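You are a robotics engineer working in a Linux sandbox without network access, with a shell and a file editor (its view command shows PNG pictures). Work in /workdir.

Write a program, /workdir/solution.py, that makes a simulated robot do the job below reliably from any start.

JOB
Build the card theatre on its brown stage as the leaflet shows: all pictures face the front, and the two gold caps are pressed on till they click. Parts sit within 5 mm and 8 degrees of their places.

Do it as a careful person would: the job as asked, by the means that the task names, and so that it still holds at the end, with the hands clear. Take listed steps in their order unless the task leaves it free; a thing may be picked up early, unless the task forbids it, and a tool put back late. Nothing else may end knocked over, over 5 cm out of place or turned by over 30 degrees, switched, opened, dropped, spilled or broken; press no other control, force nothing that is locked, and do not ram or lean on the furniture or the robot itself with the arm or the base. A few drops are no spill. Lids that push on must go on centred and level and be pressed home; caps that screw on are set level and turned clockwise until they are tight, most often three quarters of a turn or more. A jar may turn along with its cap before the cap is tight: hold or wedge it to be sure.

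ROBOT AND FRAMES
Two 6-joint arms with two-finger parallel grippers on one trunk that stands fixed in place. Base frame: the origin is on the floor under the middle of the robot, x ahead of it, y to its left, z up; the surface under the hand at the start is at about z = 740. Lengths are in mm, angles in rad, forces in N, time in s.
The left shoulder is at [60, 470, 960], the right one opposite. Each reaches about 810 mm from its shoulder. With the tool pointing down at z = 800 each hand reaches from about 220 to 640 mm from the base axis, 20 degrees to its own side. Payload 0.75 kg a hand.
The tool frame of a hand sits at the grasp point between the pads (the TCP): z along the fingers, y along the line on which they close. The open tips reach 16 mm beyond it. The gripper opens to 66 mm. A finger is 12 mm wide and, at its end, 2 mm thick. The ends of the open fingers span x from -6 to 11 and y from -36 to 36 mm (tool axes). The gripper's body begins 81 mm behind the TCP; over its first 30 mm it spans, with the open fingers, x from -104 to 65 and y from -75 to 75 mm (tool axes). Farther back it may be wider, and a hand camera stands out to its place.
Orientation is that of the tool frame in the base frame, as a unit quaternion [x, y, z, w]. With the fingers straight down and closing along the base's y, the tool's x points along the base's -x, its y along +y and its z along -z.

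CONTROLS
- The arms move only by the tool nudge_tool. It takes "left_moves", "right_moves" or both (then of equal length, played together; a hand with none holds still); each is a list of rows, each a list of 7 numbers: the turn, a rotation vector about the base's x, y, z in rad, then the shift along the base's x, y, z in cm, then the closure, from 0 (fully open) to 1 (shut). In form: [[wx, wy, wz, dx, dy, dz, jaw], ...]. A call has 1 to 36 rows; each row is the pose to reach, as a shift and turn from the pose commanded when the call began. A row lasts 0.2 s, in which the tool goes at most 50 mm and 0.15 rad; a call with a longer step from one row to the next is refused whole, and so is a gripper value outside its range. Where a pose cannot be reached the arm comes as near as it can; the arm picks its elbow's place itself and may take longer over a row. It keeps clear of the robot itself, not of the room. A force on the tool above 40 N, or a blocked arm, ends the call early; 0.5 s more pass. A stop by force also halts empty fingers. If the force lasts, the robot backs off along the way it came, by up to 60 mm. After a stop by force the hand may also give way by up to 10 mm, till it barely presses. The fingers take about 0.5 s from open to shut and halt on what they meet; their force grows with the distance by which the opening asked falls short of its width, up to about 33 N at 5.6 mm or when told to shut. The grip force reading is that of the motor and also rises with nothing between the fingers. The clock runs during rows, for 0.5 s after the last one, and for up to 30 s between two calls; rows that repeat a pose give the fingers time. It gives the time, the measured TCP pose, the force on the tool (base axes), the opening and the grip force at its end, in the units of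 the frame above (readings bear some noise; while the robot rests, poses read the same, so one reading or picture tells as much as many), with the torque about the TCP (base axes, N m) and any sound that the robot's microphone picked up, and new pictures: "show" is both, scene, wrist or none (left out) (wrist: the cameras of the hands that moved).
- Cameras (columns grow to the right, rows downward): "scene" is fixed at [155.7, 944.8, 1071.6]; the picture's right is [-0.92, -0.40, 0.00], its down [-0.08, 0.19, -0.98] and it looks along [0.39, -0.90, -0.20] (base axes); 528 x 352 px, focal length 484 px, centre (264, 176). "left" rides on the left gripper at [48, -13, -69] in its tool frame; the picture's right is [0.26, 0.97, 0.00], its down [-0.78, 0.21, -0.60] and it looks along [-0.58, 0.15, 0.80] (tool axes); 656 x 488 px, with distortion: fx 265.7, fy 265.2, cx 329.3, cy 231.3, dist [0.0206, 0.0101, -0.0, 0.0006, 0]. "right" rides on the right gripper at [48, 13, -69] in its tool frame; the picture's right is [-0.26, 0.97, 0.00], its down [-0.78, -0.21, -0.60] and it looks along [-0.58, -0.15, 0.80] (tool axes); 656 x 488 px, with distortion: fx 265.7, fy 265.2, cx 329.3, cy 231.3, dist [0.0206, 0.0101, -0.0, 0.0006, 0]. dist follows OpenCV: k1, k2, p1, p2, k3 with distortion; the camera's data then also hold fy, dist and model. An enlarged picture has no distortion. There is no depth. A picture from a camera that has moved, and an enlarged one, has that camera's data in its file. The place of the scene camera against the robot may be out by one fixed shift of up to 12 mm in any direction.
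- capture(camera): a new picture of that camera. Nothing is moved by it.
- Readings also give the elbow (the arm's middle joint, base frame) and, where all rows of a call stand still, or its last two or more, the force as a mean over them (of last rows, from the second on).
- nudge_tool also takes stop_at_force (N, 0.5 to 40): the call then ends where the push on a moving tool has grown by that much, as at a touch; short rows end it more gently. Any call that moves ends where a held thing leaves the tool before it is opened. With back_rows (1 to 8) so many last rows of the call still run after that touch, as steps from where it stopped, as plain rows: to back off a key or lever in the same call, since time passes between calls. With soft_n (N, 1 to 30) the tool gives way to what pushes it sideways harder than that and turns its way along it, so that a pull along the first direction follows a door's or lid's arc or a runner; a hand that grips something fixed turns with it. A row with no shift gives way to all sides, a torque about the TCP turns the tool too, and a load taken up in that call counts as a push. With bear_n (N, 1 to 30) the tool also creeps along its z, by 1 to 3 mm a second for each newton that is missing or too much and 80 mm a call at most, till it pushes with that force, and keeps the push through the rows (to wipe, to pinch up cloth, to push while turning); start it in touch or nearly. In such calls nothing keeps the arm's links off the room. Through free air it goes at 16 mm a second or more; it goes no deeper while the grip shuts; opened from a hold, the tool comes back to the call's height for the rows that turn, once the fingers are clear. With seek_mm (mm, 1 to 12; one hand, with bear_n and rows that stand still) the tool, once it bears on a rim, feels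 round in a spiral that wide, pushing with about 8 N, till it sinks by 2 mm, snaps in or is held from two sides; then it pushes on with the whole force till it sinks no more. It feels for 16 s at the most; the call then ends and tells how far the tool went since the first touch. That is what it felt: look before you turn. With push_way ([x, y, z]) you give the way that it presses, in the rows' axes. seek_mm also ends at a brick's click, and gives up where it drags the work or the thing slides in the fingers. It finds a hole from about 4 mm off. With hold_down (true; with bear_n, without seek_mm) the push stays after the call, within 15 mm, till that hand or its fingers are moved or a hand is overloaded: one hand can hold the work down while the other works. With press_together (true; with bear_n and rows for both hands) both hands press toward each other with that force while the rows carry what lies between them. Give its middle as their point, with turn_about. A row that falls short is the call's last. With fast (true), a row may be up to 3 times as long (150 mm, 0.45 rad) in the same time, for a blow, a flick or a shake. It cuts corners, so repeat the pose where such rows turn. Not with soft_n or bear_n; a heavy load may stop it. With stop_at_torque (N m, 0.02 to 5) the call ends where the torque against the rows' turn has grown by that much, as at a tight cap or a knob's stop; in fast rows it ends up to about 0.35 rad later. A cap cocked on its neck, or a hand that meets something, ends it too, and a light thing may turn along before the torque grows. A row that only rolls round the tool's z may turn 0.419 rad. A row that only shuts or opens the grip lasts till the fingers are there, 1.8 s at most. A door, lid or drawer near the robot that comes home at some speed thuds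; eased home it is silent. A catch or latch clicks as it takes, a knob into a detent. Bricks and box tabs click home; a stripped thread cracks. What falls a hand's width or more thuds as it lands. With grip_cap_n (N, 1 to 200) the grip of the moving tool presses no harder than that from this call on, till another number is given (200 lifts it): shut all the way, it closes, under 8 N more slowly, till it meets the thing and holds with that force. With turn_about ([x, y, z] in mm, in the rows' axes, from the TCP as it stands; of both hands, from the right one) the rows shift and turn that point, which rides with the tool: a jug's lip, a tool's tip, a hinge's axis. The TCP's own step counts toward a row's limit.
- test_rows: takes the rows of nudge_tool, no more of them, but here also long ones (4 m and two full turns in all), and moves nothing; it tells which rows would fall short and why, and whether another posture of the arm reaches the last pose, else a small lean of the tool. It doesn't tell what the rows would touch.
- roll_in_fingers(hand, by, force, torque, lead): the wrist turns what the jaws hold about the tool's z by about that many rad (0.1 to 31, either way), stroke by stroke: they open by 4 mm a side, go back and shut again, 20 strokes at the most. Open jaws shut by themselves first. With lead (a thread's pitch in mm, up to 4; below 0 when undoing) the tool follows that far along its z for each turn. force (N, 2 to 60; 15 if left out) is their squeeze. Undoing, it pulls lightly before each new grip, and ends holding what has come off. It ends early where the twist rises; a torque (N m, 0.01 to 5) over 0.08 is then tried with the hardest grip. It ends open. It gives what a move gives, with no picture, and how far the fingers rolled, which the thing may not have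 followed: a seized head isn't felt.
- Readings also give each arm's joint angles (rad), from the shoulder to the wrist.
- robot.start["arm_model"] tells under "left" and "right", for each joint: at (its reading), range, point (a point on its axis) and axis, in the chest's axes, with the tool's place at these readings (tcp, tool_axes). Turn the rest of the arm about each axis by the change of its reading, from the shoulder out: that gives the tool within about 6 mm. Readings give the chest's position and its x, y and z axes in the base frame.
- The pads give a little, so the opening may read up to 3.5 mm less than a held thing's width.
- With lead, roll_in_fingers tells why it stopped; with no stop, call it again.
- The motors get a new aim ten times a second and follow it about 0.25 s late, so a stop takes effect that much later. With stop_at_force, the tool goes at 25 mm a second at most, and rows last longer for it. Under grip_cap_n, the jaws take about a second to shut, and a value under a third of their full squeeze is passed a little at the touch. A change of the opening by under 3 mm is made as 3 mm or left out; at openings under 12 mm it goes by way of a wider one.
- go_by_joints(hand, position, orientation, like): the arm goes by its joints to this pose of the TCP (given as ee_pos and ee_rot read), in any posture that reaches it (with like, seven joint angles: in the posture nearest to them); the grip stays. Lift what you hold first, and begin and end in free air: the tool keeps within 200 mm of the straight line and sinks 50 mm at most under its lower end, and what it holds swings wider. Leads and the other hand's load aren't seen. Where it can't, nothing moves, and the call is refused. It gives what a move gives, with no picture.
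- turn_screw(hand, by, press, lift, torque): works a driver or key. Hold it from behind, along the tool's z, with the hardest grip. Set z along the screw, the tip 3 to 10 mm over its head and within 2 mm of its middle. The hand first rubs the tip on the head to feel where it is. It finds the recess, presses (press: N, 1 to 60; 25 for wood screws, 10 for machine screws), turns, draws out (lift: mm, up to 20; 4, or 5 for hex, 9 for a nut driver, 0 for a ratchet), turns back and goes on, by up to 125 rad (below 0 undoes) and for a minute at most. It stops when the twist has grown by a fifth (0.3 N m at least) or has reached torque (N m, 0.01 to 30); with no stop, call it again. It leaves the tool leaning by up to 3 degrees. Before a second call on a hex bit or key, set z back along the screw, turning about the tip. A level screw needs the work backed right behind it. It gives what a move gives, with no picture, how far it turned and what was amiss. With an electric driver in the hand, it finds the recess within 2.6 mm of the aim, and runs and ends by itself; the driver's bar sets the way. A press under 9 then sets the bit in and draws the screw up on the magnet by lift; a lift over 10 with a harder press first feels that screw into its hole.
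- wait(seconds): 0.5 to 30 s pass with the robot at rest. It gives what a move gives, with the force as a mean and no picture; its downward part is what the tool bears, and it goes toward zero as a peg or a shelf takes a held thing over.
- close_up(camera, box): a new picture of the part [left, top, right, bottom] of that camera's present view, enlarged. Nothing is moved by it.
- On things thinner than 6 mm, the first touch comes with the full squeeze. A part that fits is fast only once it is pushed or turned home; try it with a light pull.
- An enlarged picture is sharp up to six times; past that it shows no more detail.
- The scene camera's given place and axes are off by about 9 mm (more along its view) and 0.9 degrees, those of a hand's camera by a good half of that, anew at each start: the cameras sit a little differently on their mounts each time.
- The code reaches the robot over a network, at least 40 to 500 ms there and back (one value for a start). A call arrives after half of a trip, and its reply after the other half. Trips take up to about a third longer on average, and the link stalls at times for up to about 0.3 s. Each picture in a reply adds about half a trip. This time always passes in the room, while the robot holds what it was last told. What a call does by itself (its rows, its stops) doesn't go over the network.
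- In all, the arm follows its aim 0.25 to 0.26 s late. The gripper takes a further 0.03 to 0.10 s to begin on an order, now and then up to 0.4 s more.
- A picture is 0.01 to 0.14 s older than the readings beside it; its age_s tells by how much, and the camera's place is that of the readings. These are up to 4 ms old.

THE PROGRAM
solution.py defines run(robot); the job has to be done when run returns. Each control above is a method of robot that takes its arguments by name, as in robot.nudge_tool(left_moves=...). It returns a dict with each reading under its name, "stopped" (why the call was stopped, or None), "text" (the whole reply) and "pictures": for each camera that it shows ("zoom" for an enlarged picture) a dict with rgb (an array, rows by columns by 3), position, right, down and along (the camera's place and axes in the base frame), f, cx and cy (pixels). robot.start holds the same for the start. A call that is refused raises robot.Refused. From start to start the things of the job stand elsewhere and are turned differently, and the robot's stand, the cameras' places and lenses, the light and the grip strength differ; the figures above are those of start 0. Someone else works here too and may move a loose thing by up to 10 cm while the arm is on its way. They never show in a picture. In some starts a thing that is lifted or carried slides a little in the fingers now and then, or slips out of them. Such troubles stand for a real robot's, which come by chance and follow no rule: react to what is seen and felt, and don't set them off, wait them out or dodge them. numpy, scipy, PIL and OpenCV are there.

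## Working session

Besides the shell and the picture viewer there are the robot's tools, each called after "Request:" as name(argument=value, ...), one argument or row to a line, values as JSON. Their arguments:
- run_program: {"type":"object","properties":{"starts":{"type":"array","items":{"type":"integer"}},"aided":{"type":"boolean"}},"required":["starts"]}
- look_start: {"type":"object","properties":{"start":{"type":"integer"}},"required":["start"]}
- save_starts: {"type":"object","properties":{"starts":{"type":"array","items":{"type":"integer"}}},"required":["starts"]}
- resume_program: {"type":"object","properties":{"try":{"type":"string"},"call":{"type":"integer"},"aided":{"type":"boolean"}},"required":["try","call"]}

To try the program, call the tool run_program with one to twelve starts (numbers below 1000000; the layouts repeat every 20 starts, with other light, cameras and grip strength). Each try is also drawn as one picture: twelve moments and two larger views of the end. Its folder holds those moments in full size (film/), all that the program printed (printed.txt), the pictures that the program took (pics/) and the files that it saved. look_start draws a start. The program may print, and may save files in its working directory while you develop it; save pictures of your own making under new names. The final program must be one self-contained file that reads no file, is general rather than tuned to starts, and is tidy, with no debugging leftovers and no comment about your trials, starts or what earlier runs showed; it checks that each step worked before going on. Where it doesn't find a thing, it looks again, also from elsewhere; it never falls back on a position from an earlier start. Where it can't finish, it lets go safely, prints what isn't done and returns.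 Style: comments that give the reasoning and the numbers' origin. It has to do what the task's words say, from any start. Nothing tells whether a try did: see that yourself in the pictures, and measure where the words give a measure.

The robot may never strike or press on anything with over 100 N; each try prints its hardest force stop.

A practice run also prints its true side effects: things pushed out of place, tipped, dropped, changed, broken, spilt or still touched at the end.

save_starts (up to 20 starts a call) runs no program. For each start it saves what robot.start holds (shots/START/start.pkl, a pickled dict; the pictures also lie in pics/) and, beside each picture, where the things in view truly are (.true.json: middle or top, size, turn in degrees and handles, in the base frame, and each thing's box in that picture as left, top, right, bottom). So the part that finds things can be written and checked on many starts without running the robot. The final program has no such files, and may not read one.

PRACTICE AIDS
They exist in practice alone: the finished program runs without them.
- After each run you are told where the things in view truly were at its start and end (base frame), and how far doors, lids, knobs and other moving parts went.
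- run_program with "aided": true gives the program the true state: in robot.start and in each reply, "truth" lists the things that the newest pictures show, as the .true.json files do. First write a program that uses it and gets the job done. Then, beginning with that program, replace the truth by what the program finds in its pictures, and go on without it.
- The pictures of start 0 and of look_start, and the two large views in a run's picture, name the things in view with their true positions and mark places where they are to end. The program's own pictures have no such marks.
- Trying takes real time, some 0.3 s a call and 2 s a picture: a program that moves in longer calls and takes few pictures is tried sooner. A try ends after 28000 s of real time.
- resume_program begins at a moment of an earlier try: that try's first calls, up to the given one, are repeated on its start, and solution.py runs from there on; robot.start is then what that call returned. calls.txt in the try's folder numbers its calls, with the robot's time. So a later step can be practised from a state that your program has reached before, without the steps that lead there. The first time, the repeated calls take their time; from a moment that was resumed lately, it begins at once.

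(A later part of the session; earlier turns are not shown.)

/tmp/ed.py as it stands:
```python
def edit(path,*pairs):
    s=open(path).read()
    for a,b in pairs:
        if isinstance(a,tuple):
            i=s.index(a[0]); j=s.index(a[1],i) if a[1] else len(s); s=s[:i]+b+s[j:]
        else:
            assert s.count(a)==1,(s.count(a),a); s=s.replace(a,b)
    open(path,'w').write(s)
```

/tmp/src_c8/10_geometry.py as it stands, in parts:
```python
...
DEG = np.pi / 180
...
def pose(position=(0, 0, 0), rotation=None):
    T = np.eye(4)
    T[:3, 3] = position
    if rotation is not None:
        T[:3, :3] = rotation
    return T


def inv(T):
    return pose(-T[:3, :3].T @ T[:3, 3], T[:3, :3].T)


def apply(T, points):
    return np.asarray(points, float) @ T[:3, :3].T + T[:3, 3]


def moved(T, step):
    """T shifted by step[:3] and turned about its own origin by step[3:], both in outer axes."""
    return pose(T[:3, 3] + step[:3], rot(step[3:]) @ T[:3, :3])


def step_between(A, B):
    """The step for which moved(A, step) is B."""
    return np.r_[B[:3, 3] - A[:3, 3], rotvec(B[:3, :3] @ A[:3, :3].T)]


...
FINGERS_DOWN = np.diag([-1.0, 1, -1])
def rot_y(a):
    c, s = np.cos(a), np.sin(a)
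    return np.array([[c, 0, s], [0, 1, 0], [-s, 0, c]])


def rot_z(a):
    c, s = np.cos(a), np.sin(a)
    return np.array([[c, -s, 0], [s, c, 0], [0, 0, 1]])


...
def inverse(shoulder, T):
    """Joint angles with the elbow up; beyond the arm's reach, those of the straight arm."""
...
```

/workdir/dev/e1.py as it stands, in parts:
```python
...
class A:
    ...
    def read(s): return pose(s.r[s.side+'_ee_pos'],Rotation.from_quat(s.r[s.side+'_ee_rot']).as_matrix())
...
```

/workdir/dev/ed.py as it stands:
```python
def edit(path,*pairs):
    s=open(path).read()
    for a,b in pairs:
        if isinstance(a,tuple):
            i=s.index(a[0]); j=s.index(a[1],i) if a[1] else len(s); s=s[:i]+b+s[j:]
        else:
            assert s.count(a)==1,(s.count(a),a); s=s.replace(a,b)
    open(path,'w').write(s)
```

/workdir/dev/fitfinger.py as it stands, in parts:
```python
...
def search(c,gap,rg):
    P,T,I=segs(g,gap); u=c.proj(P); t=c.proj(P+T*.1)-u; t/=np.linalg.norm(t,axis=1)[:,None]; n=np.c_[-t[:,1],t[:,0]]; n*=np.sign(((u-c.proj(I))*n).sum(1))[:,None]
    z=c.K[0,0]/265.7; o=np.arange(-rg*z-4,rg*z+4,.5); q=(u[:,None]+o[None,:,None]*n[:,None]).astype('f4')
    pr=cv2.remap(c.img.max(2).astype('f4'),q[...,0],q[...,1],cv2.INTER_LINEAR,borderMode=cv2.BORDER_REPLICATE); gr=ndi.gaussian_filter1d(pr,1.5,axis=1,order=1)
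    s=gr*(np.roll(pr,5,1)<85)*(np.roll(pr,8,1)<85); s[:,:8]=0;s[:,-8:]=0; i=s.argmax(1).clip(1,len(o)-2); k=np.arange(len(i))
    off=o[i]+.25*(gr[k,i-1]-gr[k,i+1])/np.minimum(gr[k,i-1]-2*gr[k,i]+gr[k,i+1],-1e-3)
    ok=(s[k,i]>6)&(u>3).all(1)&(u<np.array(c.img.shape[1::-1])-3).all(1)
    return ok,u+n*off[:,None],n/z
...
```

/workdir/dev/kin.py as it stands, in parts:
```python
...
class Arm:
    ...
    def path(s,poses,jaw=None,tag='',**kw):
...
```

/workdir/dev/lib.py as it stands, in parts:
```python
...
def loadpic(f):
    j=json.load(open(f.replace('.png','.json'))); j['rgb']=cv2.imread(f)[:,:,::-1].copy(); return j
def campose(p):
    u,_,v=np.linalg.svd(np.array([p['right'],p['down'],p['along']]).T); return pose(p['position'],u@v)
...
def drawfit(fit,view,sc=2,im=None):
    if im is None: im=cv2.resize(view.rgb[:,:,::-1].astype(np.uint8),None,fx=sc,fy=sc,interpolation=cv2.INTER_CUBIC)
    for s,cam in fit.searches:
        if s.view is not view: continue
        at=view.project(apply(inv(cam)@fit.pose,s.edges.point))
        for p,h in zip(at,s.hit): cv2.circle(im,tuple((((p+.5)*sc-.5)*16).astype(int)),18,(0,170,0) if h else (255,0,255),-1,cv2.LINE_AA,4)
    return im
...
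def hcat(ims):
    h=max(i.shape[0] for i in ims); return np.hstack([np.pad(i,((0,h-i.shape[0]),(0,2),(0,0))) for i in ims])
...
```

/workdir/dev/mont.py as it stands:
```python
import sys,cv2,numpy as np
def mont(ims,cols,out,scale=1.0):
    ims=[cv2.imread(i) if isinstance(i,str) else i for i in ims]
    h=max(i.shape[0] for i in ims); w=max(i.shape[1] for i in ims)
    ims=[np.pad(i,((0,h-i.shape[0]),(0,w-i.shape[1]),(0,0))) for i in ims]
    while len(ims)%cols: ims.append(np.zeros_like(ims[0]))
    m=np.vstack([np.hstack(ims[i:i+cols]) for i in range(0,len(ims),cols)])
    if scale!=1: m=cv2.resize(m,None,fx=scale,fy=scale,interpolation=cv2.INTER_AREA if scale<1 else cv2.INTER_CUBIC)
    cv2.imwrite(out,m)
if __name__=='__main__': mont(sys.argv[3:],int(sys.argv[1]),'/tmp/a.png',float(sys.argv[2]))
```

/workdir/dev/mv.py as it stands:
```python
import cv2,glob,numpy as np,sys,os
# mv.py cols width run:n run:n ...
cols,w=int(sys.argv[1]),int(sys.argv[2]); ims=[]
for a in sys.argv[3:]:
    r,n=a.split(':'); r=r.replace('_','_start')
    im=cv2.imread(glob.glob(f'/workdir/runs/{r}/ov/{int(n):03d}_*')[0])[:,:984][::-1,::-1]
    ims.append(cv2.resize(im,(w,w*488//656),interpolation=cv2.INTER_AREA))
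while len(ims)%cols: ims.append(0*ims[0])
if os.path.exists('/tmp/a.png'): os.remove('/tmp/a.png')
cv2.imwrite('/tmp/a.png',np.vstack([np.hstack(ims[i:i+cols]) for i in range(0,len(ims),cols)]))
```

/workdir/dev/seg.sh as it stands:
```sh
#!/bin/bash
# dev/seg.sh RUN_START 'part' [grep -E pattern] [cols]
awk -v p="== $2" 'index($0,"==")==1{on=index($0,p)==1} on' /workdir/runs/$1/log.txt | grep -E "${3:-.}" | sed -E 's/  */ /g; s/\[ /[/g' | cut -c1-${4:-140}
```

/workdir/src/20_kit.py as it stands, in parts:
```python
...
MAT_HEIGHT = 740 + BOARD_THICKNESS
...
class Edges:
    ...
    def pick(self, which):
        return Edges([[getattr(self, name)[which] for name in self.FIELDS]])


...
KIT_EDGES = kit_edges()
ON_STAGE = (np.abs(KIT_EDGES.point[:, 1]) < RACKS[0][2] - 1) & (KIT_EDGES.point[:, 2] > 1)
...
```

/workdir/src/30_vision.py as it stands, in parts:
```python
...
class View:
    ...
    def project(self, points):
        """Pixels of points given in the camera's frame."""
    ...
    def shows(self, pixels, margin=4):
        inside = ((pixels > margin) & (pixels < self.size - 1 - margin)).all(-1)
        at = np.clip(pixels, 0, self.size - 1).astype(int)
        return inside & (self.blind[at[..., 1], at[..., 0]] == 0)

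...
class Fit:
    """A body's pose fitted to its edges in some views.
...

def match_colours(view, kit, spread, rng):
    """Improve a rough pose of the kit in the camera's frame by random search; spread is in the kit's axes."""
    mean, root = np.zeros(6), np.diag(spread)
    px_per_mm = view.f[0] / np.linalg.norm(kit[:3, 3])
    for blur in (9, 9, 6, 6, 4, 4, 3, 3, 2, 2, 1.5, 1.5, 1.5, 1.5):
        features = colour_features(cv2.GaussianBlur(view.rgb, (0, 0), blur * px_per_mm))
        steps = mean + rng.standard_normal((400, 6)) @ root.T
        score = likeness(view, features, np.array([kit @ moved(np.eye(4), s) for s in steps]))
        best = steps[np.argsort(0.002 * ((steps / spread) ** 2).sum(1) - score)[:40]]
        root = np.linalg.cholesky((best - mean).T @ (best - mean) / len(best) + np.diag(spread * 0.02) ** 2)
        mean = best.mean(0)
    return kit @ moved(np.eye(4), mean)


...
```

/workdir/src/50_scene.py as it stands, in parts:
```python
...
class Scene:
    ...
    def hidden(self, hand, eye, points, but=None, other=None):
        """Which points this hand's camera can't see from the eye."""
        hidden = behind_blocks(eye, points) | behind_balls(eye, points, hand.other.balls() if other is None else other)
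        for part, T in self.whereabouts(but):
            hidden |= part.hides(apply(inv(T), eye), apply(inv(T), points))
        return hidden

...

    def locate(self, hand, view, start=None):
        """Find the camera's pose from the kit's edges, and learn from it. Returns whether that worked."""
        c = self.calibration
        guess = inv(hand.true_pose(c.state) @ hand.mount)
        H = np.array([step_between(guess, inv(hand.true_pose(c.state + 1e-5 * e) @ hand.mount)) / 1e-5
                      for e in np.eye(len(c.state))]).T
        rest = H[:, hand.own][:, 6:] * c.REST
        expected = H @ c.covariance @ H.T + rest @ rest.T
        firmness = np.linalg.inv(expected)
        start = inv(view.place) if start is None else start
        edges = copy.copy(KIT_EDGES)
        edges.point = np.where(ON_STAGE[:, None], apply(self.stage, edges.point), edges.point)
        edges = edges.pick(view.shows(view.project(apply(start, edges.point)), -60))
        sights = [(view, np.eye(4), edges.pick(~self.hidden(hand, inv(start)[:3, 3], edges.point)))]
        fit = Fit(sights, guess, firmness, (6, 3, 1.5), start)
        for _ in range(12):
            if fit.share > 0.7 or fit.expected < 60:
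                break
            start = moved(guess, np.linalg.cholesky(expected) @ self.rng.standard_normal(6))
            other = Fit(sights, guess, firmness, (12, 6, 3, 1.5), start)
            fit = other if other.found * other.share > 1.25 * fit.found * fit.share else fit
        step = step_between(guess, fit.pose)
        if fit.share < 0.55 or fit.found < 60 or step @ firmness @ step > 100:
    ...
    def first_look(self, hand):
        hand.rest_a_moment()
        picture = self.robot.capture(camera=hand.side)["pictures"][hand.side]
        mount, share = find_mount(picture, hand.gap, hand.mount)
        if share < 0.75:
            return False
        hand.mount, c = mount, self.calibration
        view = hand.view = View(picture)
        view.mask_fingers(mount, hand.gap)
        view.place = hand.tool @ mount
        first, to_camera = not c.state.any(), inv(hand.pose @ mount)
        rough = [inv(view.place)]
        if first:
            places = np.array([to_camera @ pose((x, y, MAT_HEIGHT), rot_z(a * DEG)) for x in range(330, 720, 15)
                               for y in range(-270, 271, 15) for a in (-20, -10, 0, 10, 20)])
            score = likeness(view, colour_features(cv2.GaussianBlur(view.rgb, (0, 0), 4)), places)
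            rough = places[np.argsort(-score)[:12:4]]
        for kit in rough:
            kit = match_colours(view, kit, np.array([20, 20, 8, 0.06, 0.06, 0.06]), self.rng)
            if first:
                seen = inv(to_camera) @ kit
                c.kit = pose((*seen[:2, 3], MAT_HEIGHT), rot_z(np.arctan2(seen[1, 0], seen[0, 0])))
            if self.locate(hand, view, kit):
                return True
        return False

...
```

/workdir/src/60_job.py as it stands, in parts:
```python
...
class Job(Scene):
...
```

View /tmp/a.png

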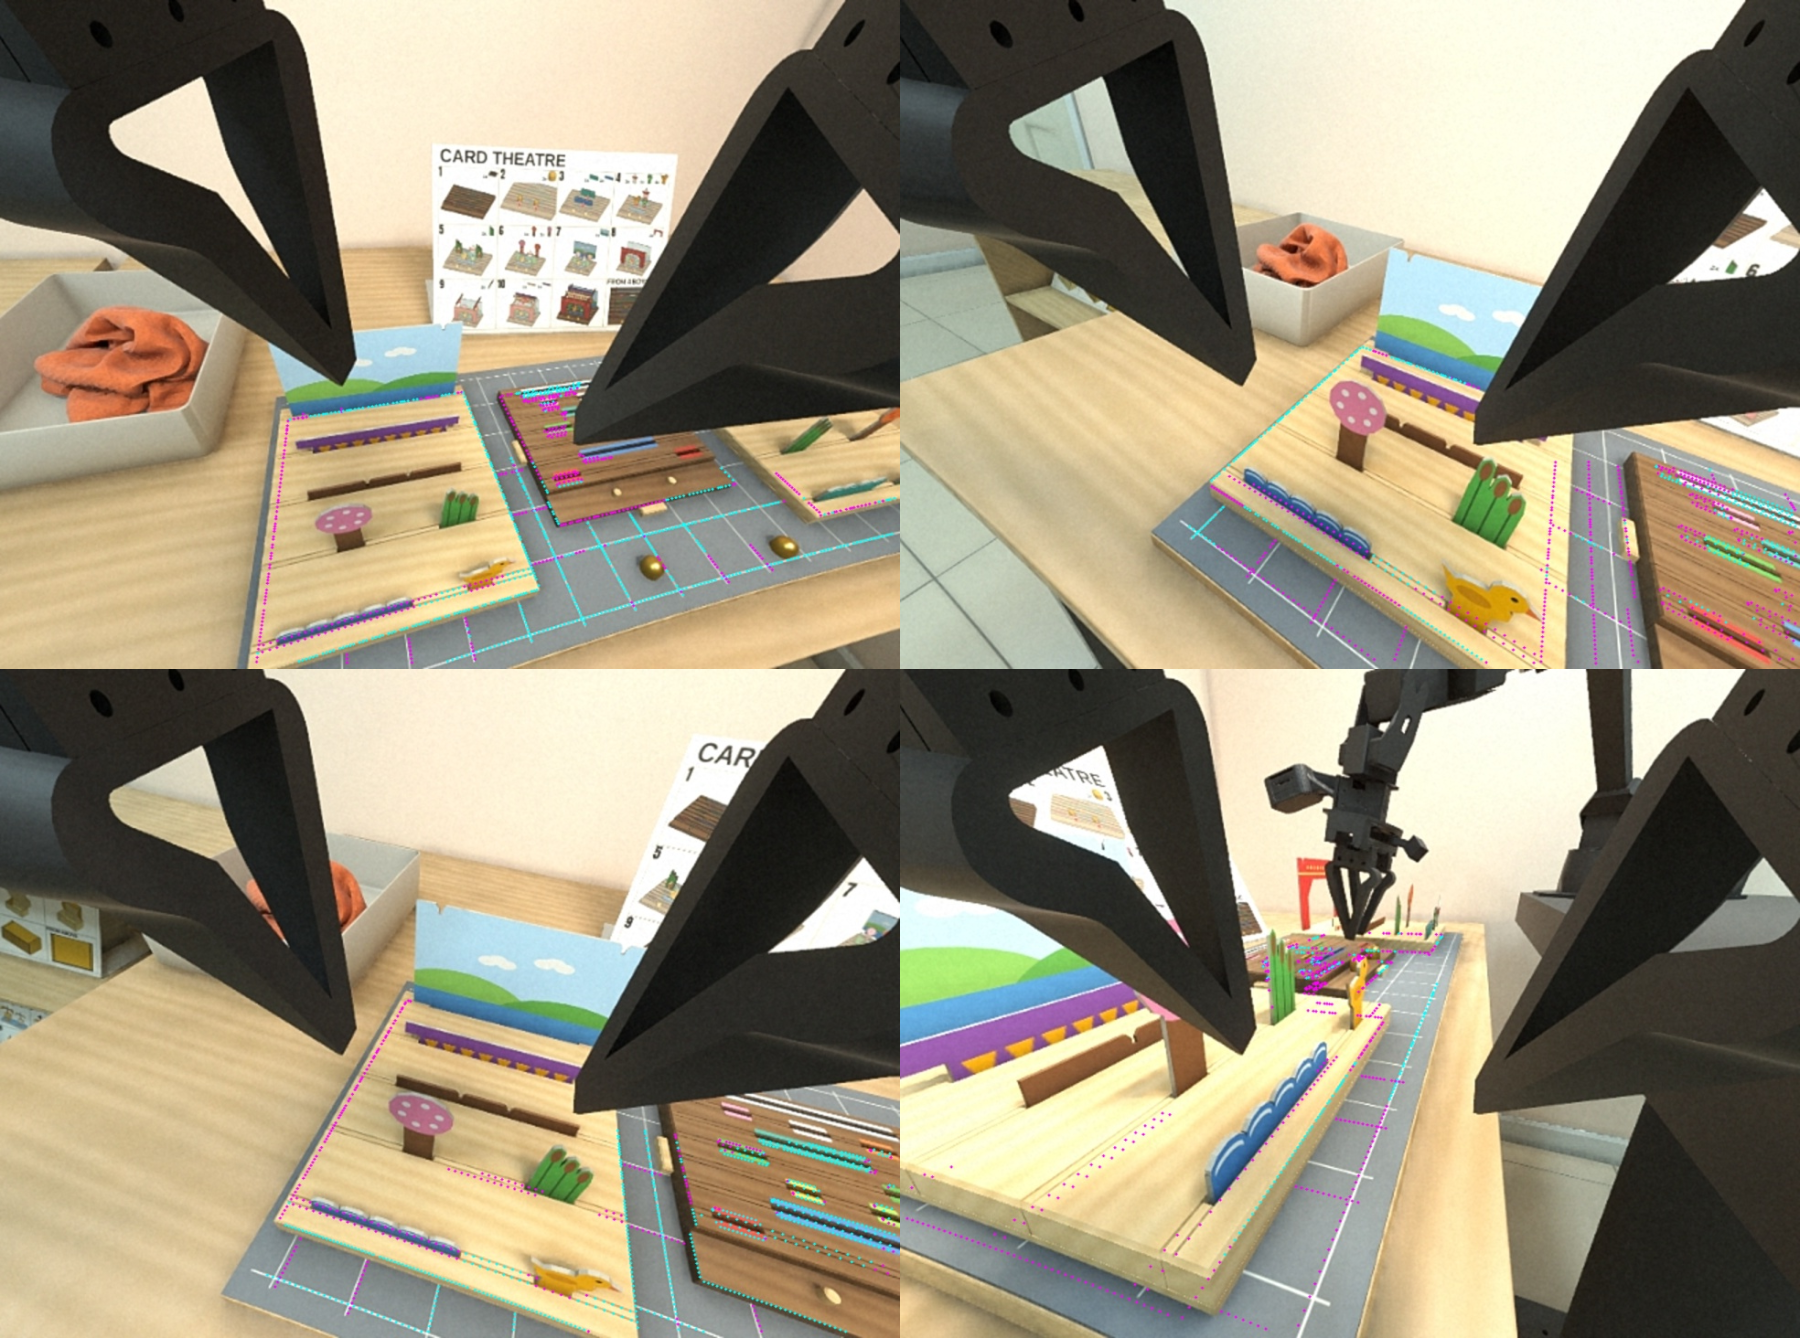

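```bash
cd /workdir && cat dev/lib.py; ls dev; ls runs/048_start47/pics | sed -n 5,14p; head -12 runs/048_start47/calls.txt | cut -c1-200; cat runs/048_start47/pics/006_left.json 2>/dev/null | head -c 900; for d in runs/04[3-8]_start*; do [ -f $d/pics/000_left.png ] && head -2 $d/log.txt | awk '{printf "%s %s %s %s | ", $2,$5,$6,$7}'; echo; done | paste - - -
```

```text
import glob,json,pickle,os,sys,time
sys.path.insert(0,'/workdir/dev')
for _f in sorted(glob.glob('/workdir/src/*.py')): exec(compile(open(_f).read(),_f,'exec'))
from mont import mont
np.set_printoptions(precision=2,suppress=True,linewidth=200)
LAY=[(550,85),(450,-115),(600,-65),(600,35),(600,35),(500,-115),(500,-15),(450,-65),(500,-15),(400,-65),(500,85),(550,-65),(600,35),(500,-15),(500,85),(550,35),(550,-15),(450,35),(450,35),(400,-115)]
def loadpic(f):
    j=json.load(open(f.replace('.png','.json'))); j['rgb']=cv2.imread(f)[:,:,::-1].copy(); return j
def campose(p):
    u,_,v=np.linalg.svd(np.array([p['right'],p['down'],p['along']]).T); return pose(p['position'],u@v)
def kitpose(s): return pose((*LAY[s%20],756))
def drawfit(fit,view,sc=2,im=None):
    if im is None: im=cv2.resize(view.rgb[:,:,::-1].astype(np.uint8),None,fx=sc,fy=sc,interpolation=cv2.INTER_CUBIC)
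    for s,cam in fit.searches:
        if s.view is not view: continue
        at=view.project(apply(inv(cam)@fit.pose,s.edges.point))
        for p,h in zip(at,s.hit): cv2.circle(im,tuple((((p+.5)*sc-.5)*16).astype(int)),18,(0,170,0) if h else (255,0,255),-1,cv2.LINE_AA,4)
    return im
def zooms_after(f):
    d=os.path.dirname(f); n=int(os.path.basename(f)[:3]); out=[]
    while os.path.exists(f'{d}/{n+1:03d}_zoom.png'): n+=1; out.append(f'{d}/{n:03d}_zoom.png')
    return out
def darkmask(v):
    m=(cv2.GaussianBlur(v.rgb,(0,0),2).max(2)<75)&(np.ptp(cv2.GaussianBlur(v.rgb,(0,0),2),axis=2)<22)
    m=cv2.morphologyEx(m.astype(np.uint8),cv2.MORPH_OPEN,np.ones((9,9),np.uint8)); v.blind=cv2.dilate(m,np.ones((15,15),np.uint8))
def fitviews(views,kit,reaches=(4,2,1)):
    for _ in range(2):
        eye=inv(kit)[:3,3]; E=KIT_EDGES.pick(~behind_blocks(eye,KIT_EDGES.point))
        fit=Fit([(v,np.eye(4),E) for v in views],kit,np.diag([1e-3]*3+[10.]*3),reaches); kit=fit.pose
    for v in views: v.place=inv(kit)
    return fit
def rectify(views,T,u0,u1,v0,v1,sc=8,grid=True,x=-1):
    """card frame: y left, z up; image columns run along -y (u = -y)"""
    U,V=np.meshgrid(np.arange(u0,u1,1/sc),np.arange(v1,v0,-1/sc)); pts=apply(T,np.stack([x+0*U,-U,V],-1)); im=np.zeros(U.shape+(3,),np.float32)
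    for v in views:
        px=v.pixels(pts); m=((px>0)&(px<v.size-1)).all(-1); im[m]=v.sample(px)[m]
    im=im[:,:,::-1].astype(np.uint8).copy()
    if grid:
        for u in range(int(np.ceil(u0/5))*5,int(u1),5):
            for w in range(int(np.ceil(v0/5))*5,int(v1),5):
                cv2.circle(im,(round((u-u0)*sc),round((v1-w)*sc)),2 if u%10==0 and w%10==0 else 1,(255,0,0),-1)
            if u%10==0: cv2.putText(im,str(u),(round((u-u0)*sc)-10,12),0,.45,(0,0,0),1)
        for w in range(0,int(v1),10): cv2.putText(im,str(w),(0,round((v1-w)*sc)+4),0,.45,(0,0,0),1)
    return im
def hcat(ims):
    h=max(i.shape[0] for i in ims); return np.hstack([np.pad(i,((0,h-i.shape[0]),(0,2),(0,0))) for i in ims])
def vcat(ims):
    w=max(i.shape[1] for i in ims); return np.vstack([np.pad(i,((0,2),(0,w-i.shape[1]),(0,0))) for i in ims])
a14.py
a15.py
a16.py
a3.py
a4.py
a5.py
a6.py
build.sh
bundle.py
dbg.py
e0.py
e1.py
e10.py
e11.py
e12.py
e13.py
e14.py
e15.py
e16.py
e17.py
e18.py
e19.py
e2.py
e20.py
e21.py
e3.py
e4.py
e5.py
e6.py
e7.py
e8.py
e9.py
ed.py
fake.py
fitfinger.py
kin.py
lib.py
m1.py
m2.py
m3.py
m4.py
m5.py
mont.py
mv.py
off.py
old_arm.txt
ov.py
p1.py
p2.py
poses.pkl
poses11.pkl
r1.py
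resume.txt
seg.sh
showq.py
sum.sh
trace.py
vis.py
w1.py
000_scene.json
000_scene.png
007_left.json
007_left.png
010_right.json
010_right.png
013_left.json
013_left.png
015_zoom.json
015_zoom.png
1 1.4 s go_by_joints
2 2.2 s go_by_joints
3 3.8 s nudge_tool
4 5.4 s nudge_tool
5 6.5 s wait
6 6.7 s capture
7 11.8 s wait
8 11.9 s capture
9 15.6 s nudge_tool
10 16.7 s wait
11 16.8 s capture
12 18.6 s close_up
l n1 1057 0.89 | r n1 527 0.89 | 	l n1 660 0.90 | r n1 1007 0.83 | 	l n1 889 0.89 | r n1 709 0.84 | 
l n1 832 0.91 | r n1 715 0.89 | 	l n1 595 0.83 | r n1 1273 0.89 | 	l n1 829 0.88 | r n1 679 0.85 | 
l n1 748 0.81 | r n1 1239 0.81 | 	l n1 611 0.87 | r n1 822 0.87 | 	
	l n13 497 0.67 | r n1 1246 0.84 | 	l n1 1036 0.88 | r n1 1038 0.89 | 
l n13 563 0.57 | r n1 1231 0.89 | 	l n1 789 0.84 | r n1 1263 0.89 | 	l n1 1056 0.83 | r n1 869 0.92 | 
l n1 849 0.87 | r n1 685 0.90 | 	l n1 884 0.76 | r n1 824 0.90 | 	l n1 1218 0.88 | r n1 912 0.83 | 
```

```bash
cd /workdir && cat > dev/f1.py <<'E'
exec(open('/workdir/dev/lib.py').read())
S0=pickle.load(open('/workdir/shots/0/start.pkl','rb'))
LAST=[]
_o=Fit.__init__
def _i(self,*a,**k): _o(self,*a,**k); LAST.append(self)
Fit.__init__=_i
def trial(d,seed):
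    pics={s:loadpic(sorted(glob.glob(f'{d}/pics/*_{s}.png'))[1]) for s in ('left','right')}
    class R:
        start=S0
        def capture(camera): return {'pictures':{camera:pics[camera]}}
    job=Job(R); job.rng=np.random.default_rng(seed); out=[]
    for h in job.hands:
        h.rest_a_moment=lambda:None
        # pose of the first look
        h.pose=pose((310,190*h.sign,1070),rot_z(-h.sign*30*DEG)@rot_y(-15*DEG)@FINGERS_DOWN); h.q=inverse(h.shoulder,h.pose); h.gap=66
        m=inv(h.pose)@campose(pics[h.side])
        if np.linalg.norm(step_between(m,h.mount)[:3])>25: return None
        h.mount=m
    for h in job.hands:
        del LAST[:]; t=time.time(); ok=job.first_look(h)
        f=max(LAST[2:],key=lambda f:f.found*f.share,default=None)
        out.append(f"{'ok' if ok else 'NO'} {len(LAST)-2} {f.found if f else 0} {f.share if f else 0:.2f}")
    return ' '.join(out)+f' {time.time()-t:.0f}s'
if __name__=='__main__':
    for pat in sys.argv[2:]:
        for d in sorted(glob.glob('/workdir/runs/'+pat)):
            if os.path.exists(d+'/pics/007_left.png'): print(os.path.basename(d),' | '.join(str(trial(d,s)) for s in range(int(sys.argv[1]))),flush=True)
E
python3 dev/f1.py 3 048_start41 048_start47 048_start55
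```

```text
048_start41 ok 13 492 0.66 ok 1 1246 0.84 1s | ok 6 578 0.77 ok 1 1246 0.84 1s | ok 10 581 0.77 ok 1 1246 0.84 1s
048_start47 ok 13 564 0.58 ok 1 1232 0.89 1s | ok 6 832 0.85 ok 1 1235 0.89 1s | ok 10 710 0.73 ok 1 1236 0.89 1s
048_start55 ok 1 889 0.77 ok 1 824 0.90 1s | ok 1 890 0.77 ok 1 824 0.90 1s | ok 1 888 0.77 ok 1 827 0.90 1s
```

```bash
cd /workdir && python3 - <<'E'
exec(open('/workdir/dev/ed.py').read())
edit('src/50_scene.py',
("""        edges = copy.copy(KIT_EDGES)
        edges.point = np.where(ON_STAGE[:, None], apply(self.stage, edges.point), edges.point)
        edges = edges.pick(view.shows(view.project(apply(start, edges.point)), -60))
        sights = [(view, np.eye(4), edges.pick(~self.hidden(hand, inv(start)[:3, 3], edges.point)))]
""","""        sights = self.kit_sights(hand, view, start)
"""),
("""    def locate(self, hand""",'''    def kit_sights(self, hand, view, T):
        """The kit's edges that a view can show, if the kit is at about this pose in the camera's frame."""
        edges = copy.copy(KIT_EDGES)
        edges.point = np.where(ON_STAGE[:, None], apply(self.stage, edges.point), edges.point)
        edges = edges.pick(view.shows(view.project(apply(T, edges.point)), -60))
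        return [(view, np.eye(4), edges.pick(~self.hidden(hand, inv(T)[:3, 3], edges.point)))]

    def fit_kit(self, hand, view, T):
        """Fit the kit with no help from the readings. Its many parallel lines trap a fit, so that is shaken loose."""
        spread, fits = np.array([5, 5, 8, 0.02, 0.02, 0.02]), []
        for shake in [0] + [1] * 15:
            start = T @ moved(np.eye(4), shake * spread * self.rng.standard_normal(6))
            fits.append(Fit(self.kit_sights(hand, view, start), start, np.diag(0.1 / spread ** 2), (12, 6, 3, 1.5)))
            T = max(fits, key=Fit.worth).pose
        return max(fits, key=Fit.worth)

    def locate(self, hand'''),
("""            kit = match_colours(view, kit, np.array([20, 20, 8, 0.06, 0.06, 0.06]), self.rng)
            if first:
                seen = inv(to_camera) @ kit
                c.kit = pose((*seen[:2, 3], MAT_HEIGHT), rot_z(np.arctan2(seen[1, 0], seen[0, 0])))
            if self.locate(hand, view, kit):
""","""            fit = self.fit_kit(hand, view, match_colours(view, kit, self.rng))
            if first:
                seen = inv(to_camera) @ fit.pose
                c.kit = pose((*seen[:2, 3], MAT_HEIGHT), rot_z(np.arctan2(seen[1, 0], seen[0, 0])))
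            if fit.share > 0.74 and fit.found > 300 and self.locate(hand, view, fit.pose):
"""))
edit('src/30_vision.py',('''def match_colours(view, kit, spread, rng):
    """Improve a rough pose of the kit in the camera's frame by random search; spread is in the kit's axes."""
''','''def match_colours(view, kit, rng):
    """Improve a rough pose of the kit in the camera's frame by random search."""
    spread = np.array([20, 20, 8, 0.06, 0.06, 0.06])
'''))
E
(python3 dev/f1.py 3 '048_start*' > /tmp/o1 &  python3 dev/f1.py 1 '04[0-5]_start*' '03*' > /tmp/o2; wait); cat /tmp/o1; cat /tmp/o2 | sed 's/_start/_/' | paste - - -
```

```text
048_start41 ok 17 601 0.78 ok 17 1254 0.84 5s | ok 17 599 0.78 ok 17 1255 0.84 6s | ok 17 601 0.78 ok 17 1255 0.84 6s
048_start46 ok 17 1041 0.88 ok 17 1047 0.89 4s | ok 17 1042 0.88 ok 17 1049 0.89 5s | ok 17 1042 0.88 ok 17 1050 0.89 5s
048_start47 ok 17 839 0.85 ok 17 1240 0.90 5s | ok 17 840 0.85 ok 17 1242 0.89 5s | ok 17 840 0.85 ok 17 1240 0.89 6s
048_start49 ok 17 797 0.84 ok 17 1274 0.89 5s | ok 17 797 0.84 ok 17 1273 0.89 5s | ok 17 797 0.84 ok 17 1275 0.89 5s
048_start50 ok 17 1053 0.84 ok 17 900 0.93 4s | ok 17 1056 0.84 ok 17 902 0.93 4s | ok 17 1062 0.83 ok 17 901 0.93 4s
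048_start52 ok 17 851 0.87 ok 17 686 0.90 4s | ok 17 852 0.88 ok 17 686 0.91 4s | ok 17 851 0.87 ok 17 687 0.91 4s
048_start55 ok 17 882 0.78 ok 17 831 0.90 5s | ok 17 886 0.77 ok 17 830 0.90 5s | ok 17 885 0.77 ok 17 832 0.90 3s
048_start57 ok 17 1217 0.89 ok 17 928 0.83 5s | ok 17 1216 0.89 ok 17 928 0.83 5s | ok 17 1217 0.89 ok 17 928 0.83 5s
042_0 ok 17 1046 0.89 ok 17 565 0.91 4s	042_11 ok 17 669 0.89 ok 17 1005 0.83 5s	042_12 ok 17 891 0.89 ok 17 708 0.84 4s
042_16 ok 17 845 0.91 ok 17 907 0.85 5s	042_2 ok 17 589 0.84 ok 17 789 0.85 4s	042_22 ok 17 569 0.89 ok 17 783 0.83 4s
042_3 ok 17 831 0.89 ok 17 682 0.83 4s	042_4 ok 17 818 0.88 ok 17 634 0.84 4s	045_0 ok 17 1061 0.89 ok 17 561 0.89 4s
045_11 ok 17 661 0.90 ok 17 1012 0.83 6s	045_12 ok 17 885 0.89 ok 17 709 0.84 4s	045_24 ok 17 834 0.91 ok 17 717 0.89 5s
045_25 ok 17 684 0.92 ok 17 1277 0.90 5s	045_3 ok 17 827 0.89 ok 17 673 0.84 4s	045_39 ok 17 752 0.81 ok 17 1241 0.81 6s
045_42 ok 17 622 0.88 ok 17 825 0.87 5s	030_0 ok 17 1054 0.88 ok 17 557 0.89 5s	030_2 ok 17 593 0.84 ok 17 783 0.85 5s
030_3 ok 17 836 0.89 ok 17 686 0.84 4s	030_4 ok 17 816 0.88 ok 17 620 0.80 4s	039_0 ok 17 1051 0.89 ok 17 566 0.91 3s
039_11 ok 17 664 0.90 ok 17 1024 0.84 5s	039_16 ok 17 851 0.92 ok 17 914 0.86 5s	039_2 ok 17 597 0.84 ok 17 785 0.85 4s
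039_22 ok 17 578 0.89 ok 17 793 0.84 4s	039_3 ok 17 839 0.88 ok 17 672 0.84 3s	039_4 ok 17 824 0.89 ok 17 642 0.83 3s
```

```bash
cd /workdir && sed -i 's/fit.share > 0.74 and fit.found > 300/fit.share > 0.68 and fit.found > 300/' src/50_scene.py && cat > /tmp/t.py <<'E'
__name__='x'
exec(open('/workdir/dev/f1.py').read())
ims=[]
o=Scene.fit_kit
def f(self,hand,view,T):
    r=o(self,hand,view,T)
    if hand.side=='left': ims.append(drawfit(r,view,2)[380:,300:])
    return r
Scene.fit_kit=f
for s in (41,55): trial(f'/workdir/runs/048_start{s}',0)
cv2.imwrite('/tmp/a.png',hcat(ims))
E
python3 /tmp/t.py; for s in 49 55 57 52; do echo "-- $s"; grep -B3 -E "SETBACK" runs/048_start$s/log.txt | grep -E "held|SETB|!!|far" | sed -E 's/  */ /g; s/\[ /[/g' | cut -c1-170; done
```

```text
-- 49
 held #111 242 0.92 chg [0.5 0.2 0.6 0. -0. 0.3] off [-3.6 -2.4 19.6 -4.7 -2.1 10.4] rot [3.7 -4.2 -0.4] c654 t1190 gap 1.2 F [1.7, 1.3, -2.7]
SETBACK the right rail has shifted in the fingers c654 review < slide_in < build < persist < run < run < <module> < _run_code < _run_module_as_ma
-- 55
SETBACK the left cap is no longer where it was c96 take < fetch < build < persist < run < run < <module> < _run_code < _run_module_as_main
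 !! c192 270.5 stopped in row 7 (left hand): the force on the tool passed its limit at 40 N (the readings are from after the stop); the commanded pose is now the measured
SETBACK the left arm was stopped c192 move < travel < carry < build < persist < run < run < <module> < _run_code < _run_module_a
 held #33 149 0.93 chg [-3. -0.7 2.3 0.9 -28.3 -0.3] off [1.2 -17.9 26.5 -3.6 -8.7 62.4] rot [-28.4 -6.4 -2.1] c206 t296 gap 1.7 F [-7.2, 3.3, 2.4]
SETBACK the teal waves has shifted in the fingers c206 review < carry < build < persist < run < run < <module> < _run_code < _run_module_as_main
-- 57
 held None 0 0.00 chg [0. -0. -0. 0. 0. -0.] off [-38.3 -481. 151.6 -156.5 -416.7 227.9] rot [-23.1 9. -43.4] c527 t792 gap 1.2 F [2.8, 2.0, 1.2]
SETBACK the arch isn't to be seen in the fingers c527 measure < review < carry < build < persist < run < run < <module> < _run_code < _run_modul
-- 52
 held #86 661 0.87 chg [1.7 -0.4 1.4 0.1 11.3 -0.3] off [-0.3 22.4 114.8 10.6 25.5 85.9] rot [11.3 -22.7 1.9] c493 t722 gap 1.6 F [-12.5, 3.7, -2.8]
SETBACK the backdrop has shifted in the fingers c493 review < carry < build < persist < run < run < <module> < _run_code < _run_module_as_main
 !! c538 783.4 stopped in row 9 (right hand): the force on the tool passed its limit at 40 N (the readings are from after the stop); the commanded pose is now the measure
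SETBACK the right arm was stopped c538 move < go_straight < rise < take < fetch < build < persist < run < run < <module> < _run_c
 !! c545 791.0 stopped in row 9 (right hand): the force on the tool passed its limit at 40 N (the readings are from after the stop); the commanded pose is now the measure
SETBACK the right arm was stopped c545 move < go_straight < withdraw < recover < persist < run < run < <module> < _run_code < _ru
 !! c547 799.6 stopped in row 12 (right hand): the force on the tool passed its limit at 40 N (the readings are from after the stop); the commanded pose is now the measur
SETBACK the right arm was stopped c547 move < travel < pass_over < fetch < build < persist < run < run < <module> < _run_code < _
 !! c554 807.2 stopped in row 9 (right hand): the force on the tool passed its limit at 40 N (the readings are from after the stop); the commanded pose is now the measure
SETBACK the right arm was stopped c554 move < go_straight < withdraw < recover < persist < run < run < <module> < _run_code < _ru
 held #95 872 1.00 chg [-0.4 1.3 1.8 16. 6.4 -1.6] off [-120.8 -50.4 123. -168.2 -43.8 136.5] rot [-5.2 -7.9 -14.4] c562 t823 gap 1.6 F [5.3, 4.4, -1.2]
SETBACK the arch has shifted in the fingers c562 review < pass_over < fetch < build < persist < run < run < <module> < _run_code < _run_mod
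 held #112 251 0.95 chg [-0.4 0. -0. -0.1 -0.2 -0.1] off [-2.4 -11.9 14.8 -1.8 -11.7 7.4] rot [0.2 -3.4 0.3] c652 t928 gap 1.6 F [1.9, 1.0, -3.9]
SETBACK the right rail has shifted in the fingers c652 review < slide_in < build < persist < run < run < <module> < _run_code < _run_module_as_ma
```

View /tmp/a.png

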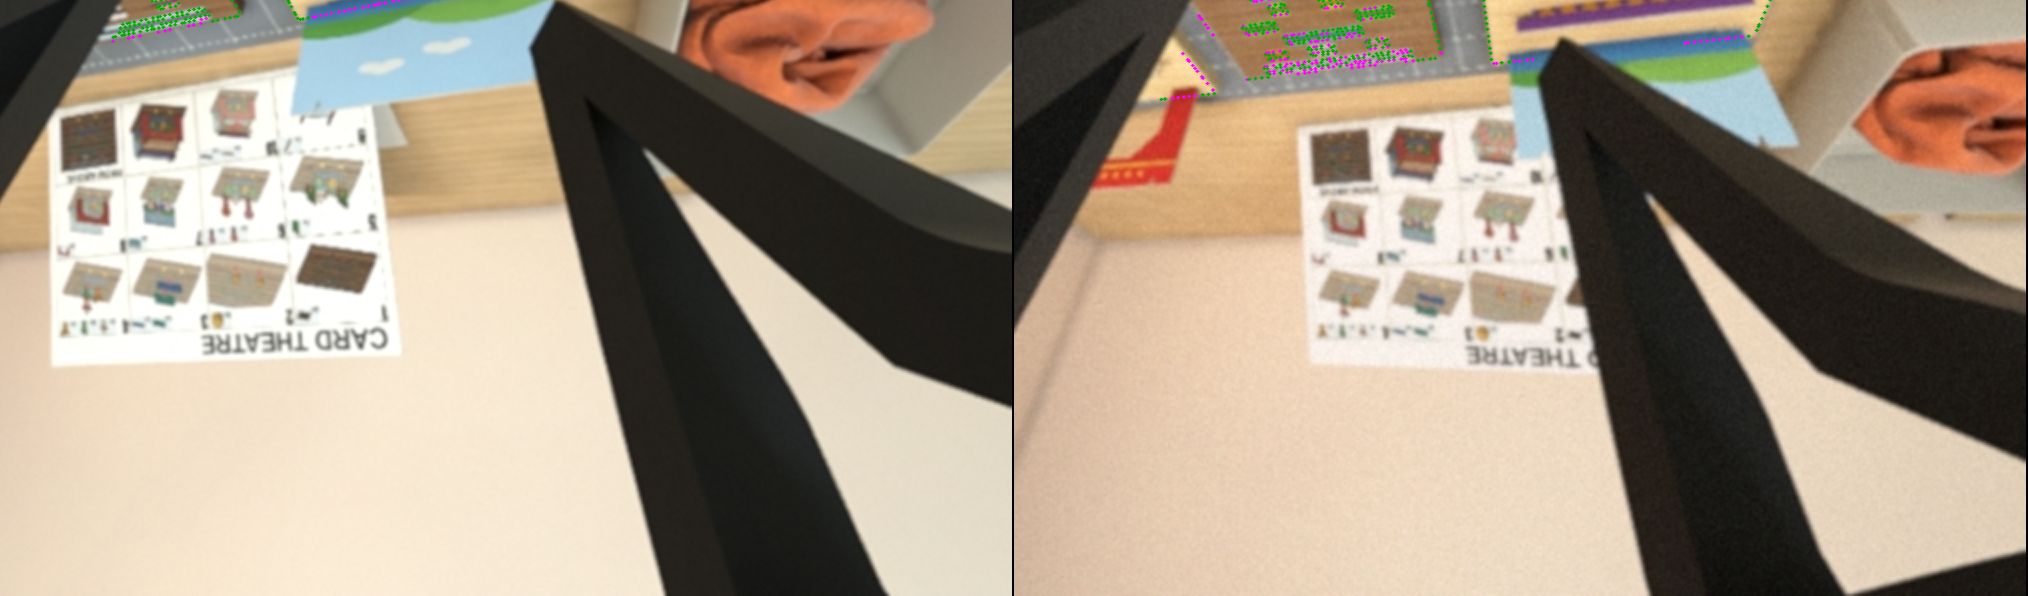

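```bash
cd /workdir && dev/seg.sh 048_start55 'teal' '' 170 | head -28; sed -n 184,193p runs/048_start55/calls.txt | tr '\n' ';'; echo; dev/seg.sh 048_start52 'arch' '' 150 | head -24
```

```text
== teal waves l t56 (29,28) a4 L7 c177 t243 real253
 loc l OK f266 n1 172 0.88 [-0. 0.4 -0.3 0.1 0. -0. ] 
 stand teal waves #32 138 0.95 [-0.1 -1.2 -0.7 -0. -1. -0. ]
 jaw l 17.0 [0.3 0.1 -0.4 0.1 -0.3 -0.1] c183 t255 gap 16.8 F [-4.8, 6.4, 3.2]
 steer l True 1 [0.1 0.4 -1.8 -0. -0.1 0.1] s589 c185 t259 gap 16.8 F [0.9, -1.6, 2.8]
 steer l True 2 [0.1 -0.4 0.5 -0.2 0. -0.1] s596 c188 t263 gap 16.8 F [-7.5, 9.5, 3.4]
 jaw l 0 [0.2 -0. -0. -0. -0.1 0. ] c189 t264 gap 2.0 F [-0.9, 3.0, 3.3]
 !! c192 270.5 stopped in row 7 (left hand): the force on the tool passed its limit at 40 N (the readings are from after the stop); the commanded pose is now the measured
SETBACK the left arm was stopped c192 move < travel < carry < build < persist < run < run < <module> < _run_code < _run_module_a
 jaw r 65.5 [0.1 -0. 0.1 0. -0. -0. ] c198 t278 gap 65.5 F [-2.7, -0.5, -4.0]
== teal waves l t56 (29,28) a4 L7 c199 t279 real282
 jaw r 66.0 [0.3 0.4 0.2 0.1 -0.1 0. ] c202 t293 gap 65.5 F [-6.3, -10.4, 2.4]
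 loc r OK f266 n1 787 0.90 [0.6 -0.3 -0.3 0. -0.1 0. ] 
 stage [(175, 0.92), (621, 0.89)] [0.89, 0.55, -0.06]
 loc r OK f974 n1 241 0.97 [-0.5 -0. 0.4 -0.1 0.1 -0.1] 
 held #33 149 0.93 chg [-3. -0.7 2.3 0.9 -28.3 -0.3] off [1.2 -17.9 26.5 -3.6 -8.7 62.4] rot [-28.4 -6.4 -2.1] c206 t296 gap 1.7 F [-7.2, 3.3, 2.4]
SETBACK the teal waves has shifted in the fingers c206 review < carry < build < persist < run < run < <module> < _run_code < _run_module_as_main
 jaw r 65.5 [0.1 0.1 0.3 0. -0. 0. ] c212 t303 gap 65.5 F [-3.7, -2.9, -2.0]
== teal waves l t28 (32,29) a4 L9 c213 t304 real305
 jaw r 66.0 [0.4 0.9 0.7 0.1 -0.1 0. ] c217 t317 gap 65.5 F [-6.4, -8.3, 0.3]
 loc r OK f266 n1 860 0.88 [0.2 0.1 -0.5 0.1 -0.1 0.1] 
 stage [(189, 0.79), (675, 0.93)] [0.92, 0.56, -0.1]
 loc r OK f1066 n1 334 0.93 [-0.1 -0.3 0.4 0. -0. -0. ] 
 held #34 204 0.97 chg [-0.3 0.4 -0.6 -0.6 -0. -0.1] off [1.6 -0.8 25.9 2.3 -0.8 26. ] rot [-0. -11.8 0.5] c221 t320 gap 1.7 F [-7.2, 4.9, 0.5]
 steer l True 0 [-0.3 0.5 14.7 0.1 0.5 14.7] [-0.2 0.5 -1.3 -0.1 0.1 0.3] s586 c222 t322 gap 1.7 F [13.6, -8.5, -2.9]
 loc r OK f1066 n1 268 0.94 [-0.3 0.2 -0.2 0. 0.1 0. ] 
 loc l OK f266 n1 596 0.85 [-0.1 -0.5 0.4 -0. -0. 0. ] 
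 held #35 204 0.98 chg [0.8 -0.1 0.5 0.1 0. -0. ] off [-0.1 -0.6 8.4 -0.3 -0.6 8.7] rot [-0.3 -10.3 -0.1] c226 t325 gap 1.7 F [-13.6, 8.6, 0.7]
184 258.1 s nudge_tool;185 259.3 s nudge_tool;186 260.8 s nudge_tool;187 262.0 s nudge_tool;188 263.1 s nudge_tool;189 264.3 s nudge_tool;190 266.2 s nudge_tool;191 268.0 s nudge_tool;192 270.5 s nudge_tool;193 271.8 s wait;
== arch r t64 (-28,128) a17 L0 c524 t758 real769
 loc r OK f266 n13 316 0.68 [0.3 0.2 -0.4 -0.1 0. -0.1] #93
 stand arch #94 595 1.00 [-0.3 0.3 0.1 0.4 0.6 0.1]
 jaw r 22.0 [-0.1 0. -0.5 -0. 0. 0. ] c529 t770 gap 21.8 F [-3.4, 0.6, 1.7]
 steer r True 0 [-0.7 1.6 -0.5 -0. -0.1 0.3] s587 c530 t772 gap 21.8 F [-3.2, 0.0, 2.0]
 steer r False 4 [0.2 0.4 -1.2 0.2 -0. 0. ] s593 c535 t778 gap 21.8 F [0.7, 0.1, 1.9]
 jaw r 0 [-1.8 -0.5 0.4 -0.1 -0.3 0.8] c536 t779 gap 8.6 F [-4.1, -2.7, 3.9]
 !! c538 783.4 stopped in row 9 (right hand): the force on the tool passed its limit at 40 N (the readings are from after the stop); the commanded pos
SETBACK the right arm was stopped c538 move < go_straight < rise < take < fetch < build < persist < run < run < <module> < _run_c
 jaw l 23.4 [0. 0. 0.1 -0. -0. -0. ] c541 t786 gap 23.4 F [-1.9, 0.5, 0.1]
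 !! c545 791.0 stopped in row 9 (right hand): the force on the tool passed its limit at 40 N (the readings are from after the stop); the commanded pos
SETBACK the right arm was stopped c545 move < go_straight < withdraw < recover < persist < run < run < <module> < _run_code < _ru
== arch r t65 (-28,127) a0 L0 > l t56 (27,122) a25 L0 c545 t791 real802
 !! c547 799.6 stopped in row 12 (right hand): the force on the tool passed its limit at 40 N (the readings are from after the stop); the commanded po
SETBACK the right arm was stopped c547 move < travel < pass_over < fetch < build < persist < run < run < <module> < _run_code < _
 jaw l 23.4 [-0. 0. 0.1 -0. -0. 0. ] c550 t802 gap 23.4 F [-0.9, 1.1, -2.4]
 !! c554 807.2 stopped in row 9 (right hand): the force on the tool passed its limit at 40 N (the readings are from after the stop); the commanded pos
SETBACK the right arm was stopped c554 move < go_straight < withdraw < recover < persist < run < run < <module> < _run_code < _ru
== arch r t65 (-28,127) a0 L0 > l t48 (18,124) a25 L0 c554 t807 real824
 jaw l 66.0 [0.5 -0.5 0.6 -0.3 -0.1 0.2] c558 t820 gap 65.5 F [-0.3, 3.4, -1.1]
 loc l OK f266 n1 736 0.93 [-0.7 -0.2 0.2 -0. -0.1 0. ] 
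 stage [(583, 0.98), (153, 0.78)] [0.57, 1.8, -0.06]
 loc l OK f761 n1 825 0.83 [0.1 0.4 -0.2 -0. 0. -0. ] 
 held #95 872 1.00 chg [-0.4 1.3 1.8 16. 6.4 -1.6] off [-120.8 -50.4 123. -168.2 -43.8 136.5] rot [-5.2 -7.9 -14.4] c562 t823 gap 1.6 F [5.3, 4.4, -1.
```

```bash
cd /workdir && grep -E "c538|c547" runs/048_start52/log.txt | cut -c1-600; ls runs/048_start52/film; dev/seg.sh 048_start52 'backdrop' '==|jaw|held|far' 150 | head -12; python3 dev/mv.py 3 640 048_52:93 048_52:95 048_52:86
```

```text
    !! c538 783.4 stopped in row 9 (right hand): the force on the tool passed its limit at 40 N (the readings are from after the stop); the commanded pose is now the measured one []
SETBACK the right arm was stopped c538 move < go_straight < rise < take < fetch < build < persist < run < run < <module> < _run_c
    !! c547 799.6 stopped in row 12 (right hand): the force on the tool passed its limit at 40 N (the readings are from after the stop); the commanded pose is now the measured one []
SETBACK the right arm was stopped c547 move < travel < pass_over < fetch < build < persist < run < run < <module> < _run_code < _
00_0s.png
01_34s.png
02_80s.png
03_114s.png
04_192s.png
05_279s.png
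06_442s.png
07_607s.png
08_766s.png
09_896s.png
10_1110s.png
11_1231s.png
== backdrop l t56 (90,128) a20 L15 c472 t674 real685
 jaw l 24.0 [0.5 -0.1 0.7 -0.1 -0.1 -0.2] c478 t692 gap 23.9 F [-9.7, -2.1, 1.2]
 jaw l 0 [0. 0.1 -0. -0.1 -0.1 0. ] c483 t698 gap 4.4 F [1.4, -0.3, 1.8]
 jaw r 66.0 [0.3 0.3 0.1 0. -0.1 0. ] c489 t720 gap 66.0 F [-7.0, -6.7, -0.1]
 held #86 661 0.87 chg [1.7 -0.4 1.4 0.1 11.3 -0.3] off [-0.3 22.4 114.8 10.6 25.5 85.9] rot [11.3 -22.7 1.9] c493 t722 gap 1.6 F [-12.5, 3.7, -2.8]
 jaw r 66.0 [0.2 0.1 0.1 0. -0. -0. ] c499 t728 gap 66.0 F [-1.3, -0.5, -0.9]
== backdrop l t67 (91,130) a19 L15 c500 t729 real728
 jaw r 66.0 [1. -1.1 -1.3 0.1 -0.3 -0.4] c503 t735 gap 66.0 F [0.0, -0.4, 2.7]
 held #87 540 0.83 chg [0.8 0.1 -0.5 -0. 0.1 0.1] off [1.9 0.4 26.2 1.6 0.4 26. ] rot [0. -18.6 -0.1] c507 t737 gap 1.6 F [-15.1, 3.6, 0.2]
 held #89 513 0.91 chg [0.3 -0.6 -0.7 0.1 0.1 -0.1] off [-0.6 2.5 7.1 0.6 2.5 6.2] rot [0.4 -15. 0.4] c513 t743 gap 1.6 F [-18.5, 3.9, 1.3]
 held #91 458 0.91 chg [-1.8 -0. 0.4 -0.7 0. 0.6] off [-0.8 0.1 -4.2 -0.4 0.1 -3.3] rot [-0.3 -15.6 0.2] c518 t748 gap 1.6 F [-15.1, 3.2, 3.0]
 jaw l 23.298930461758893 [0.3 0. 0.2 0. 0.2 0.1] c520 t752 gap 23.7 F [-8.6, 1.7, 0.8]
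```

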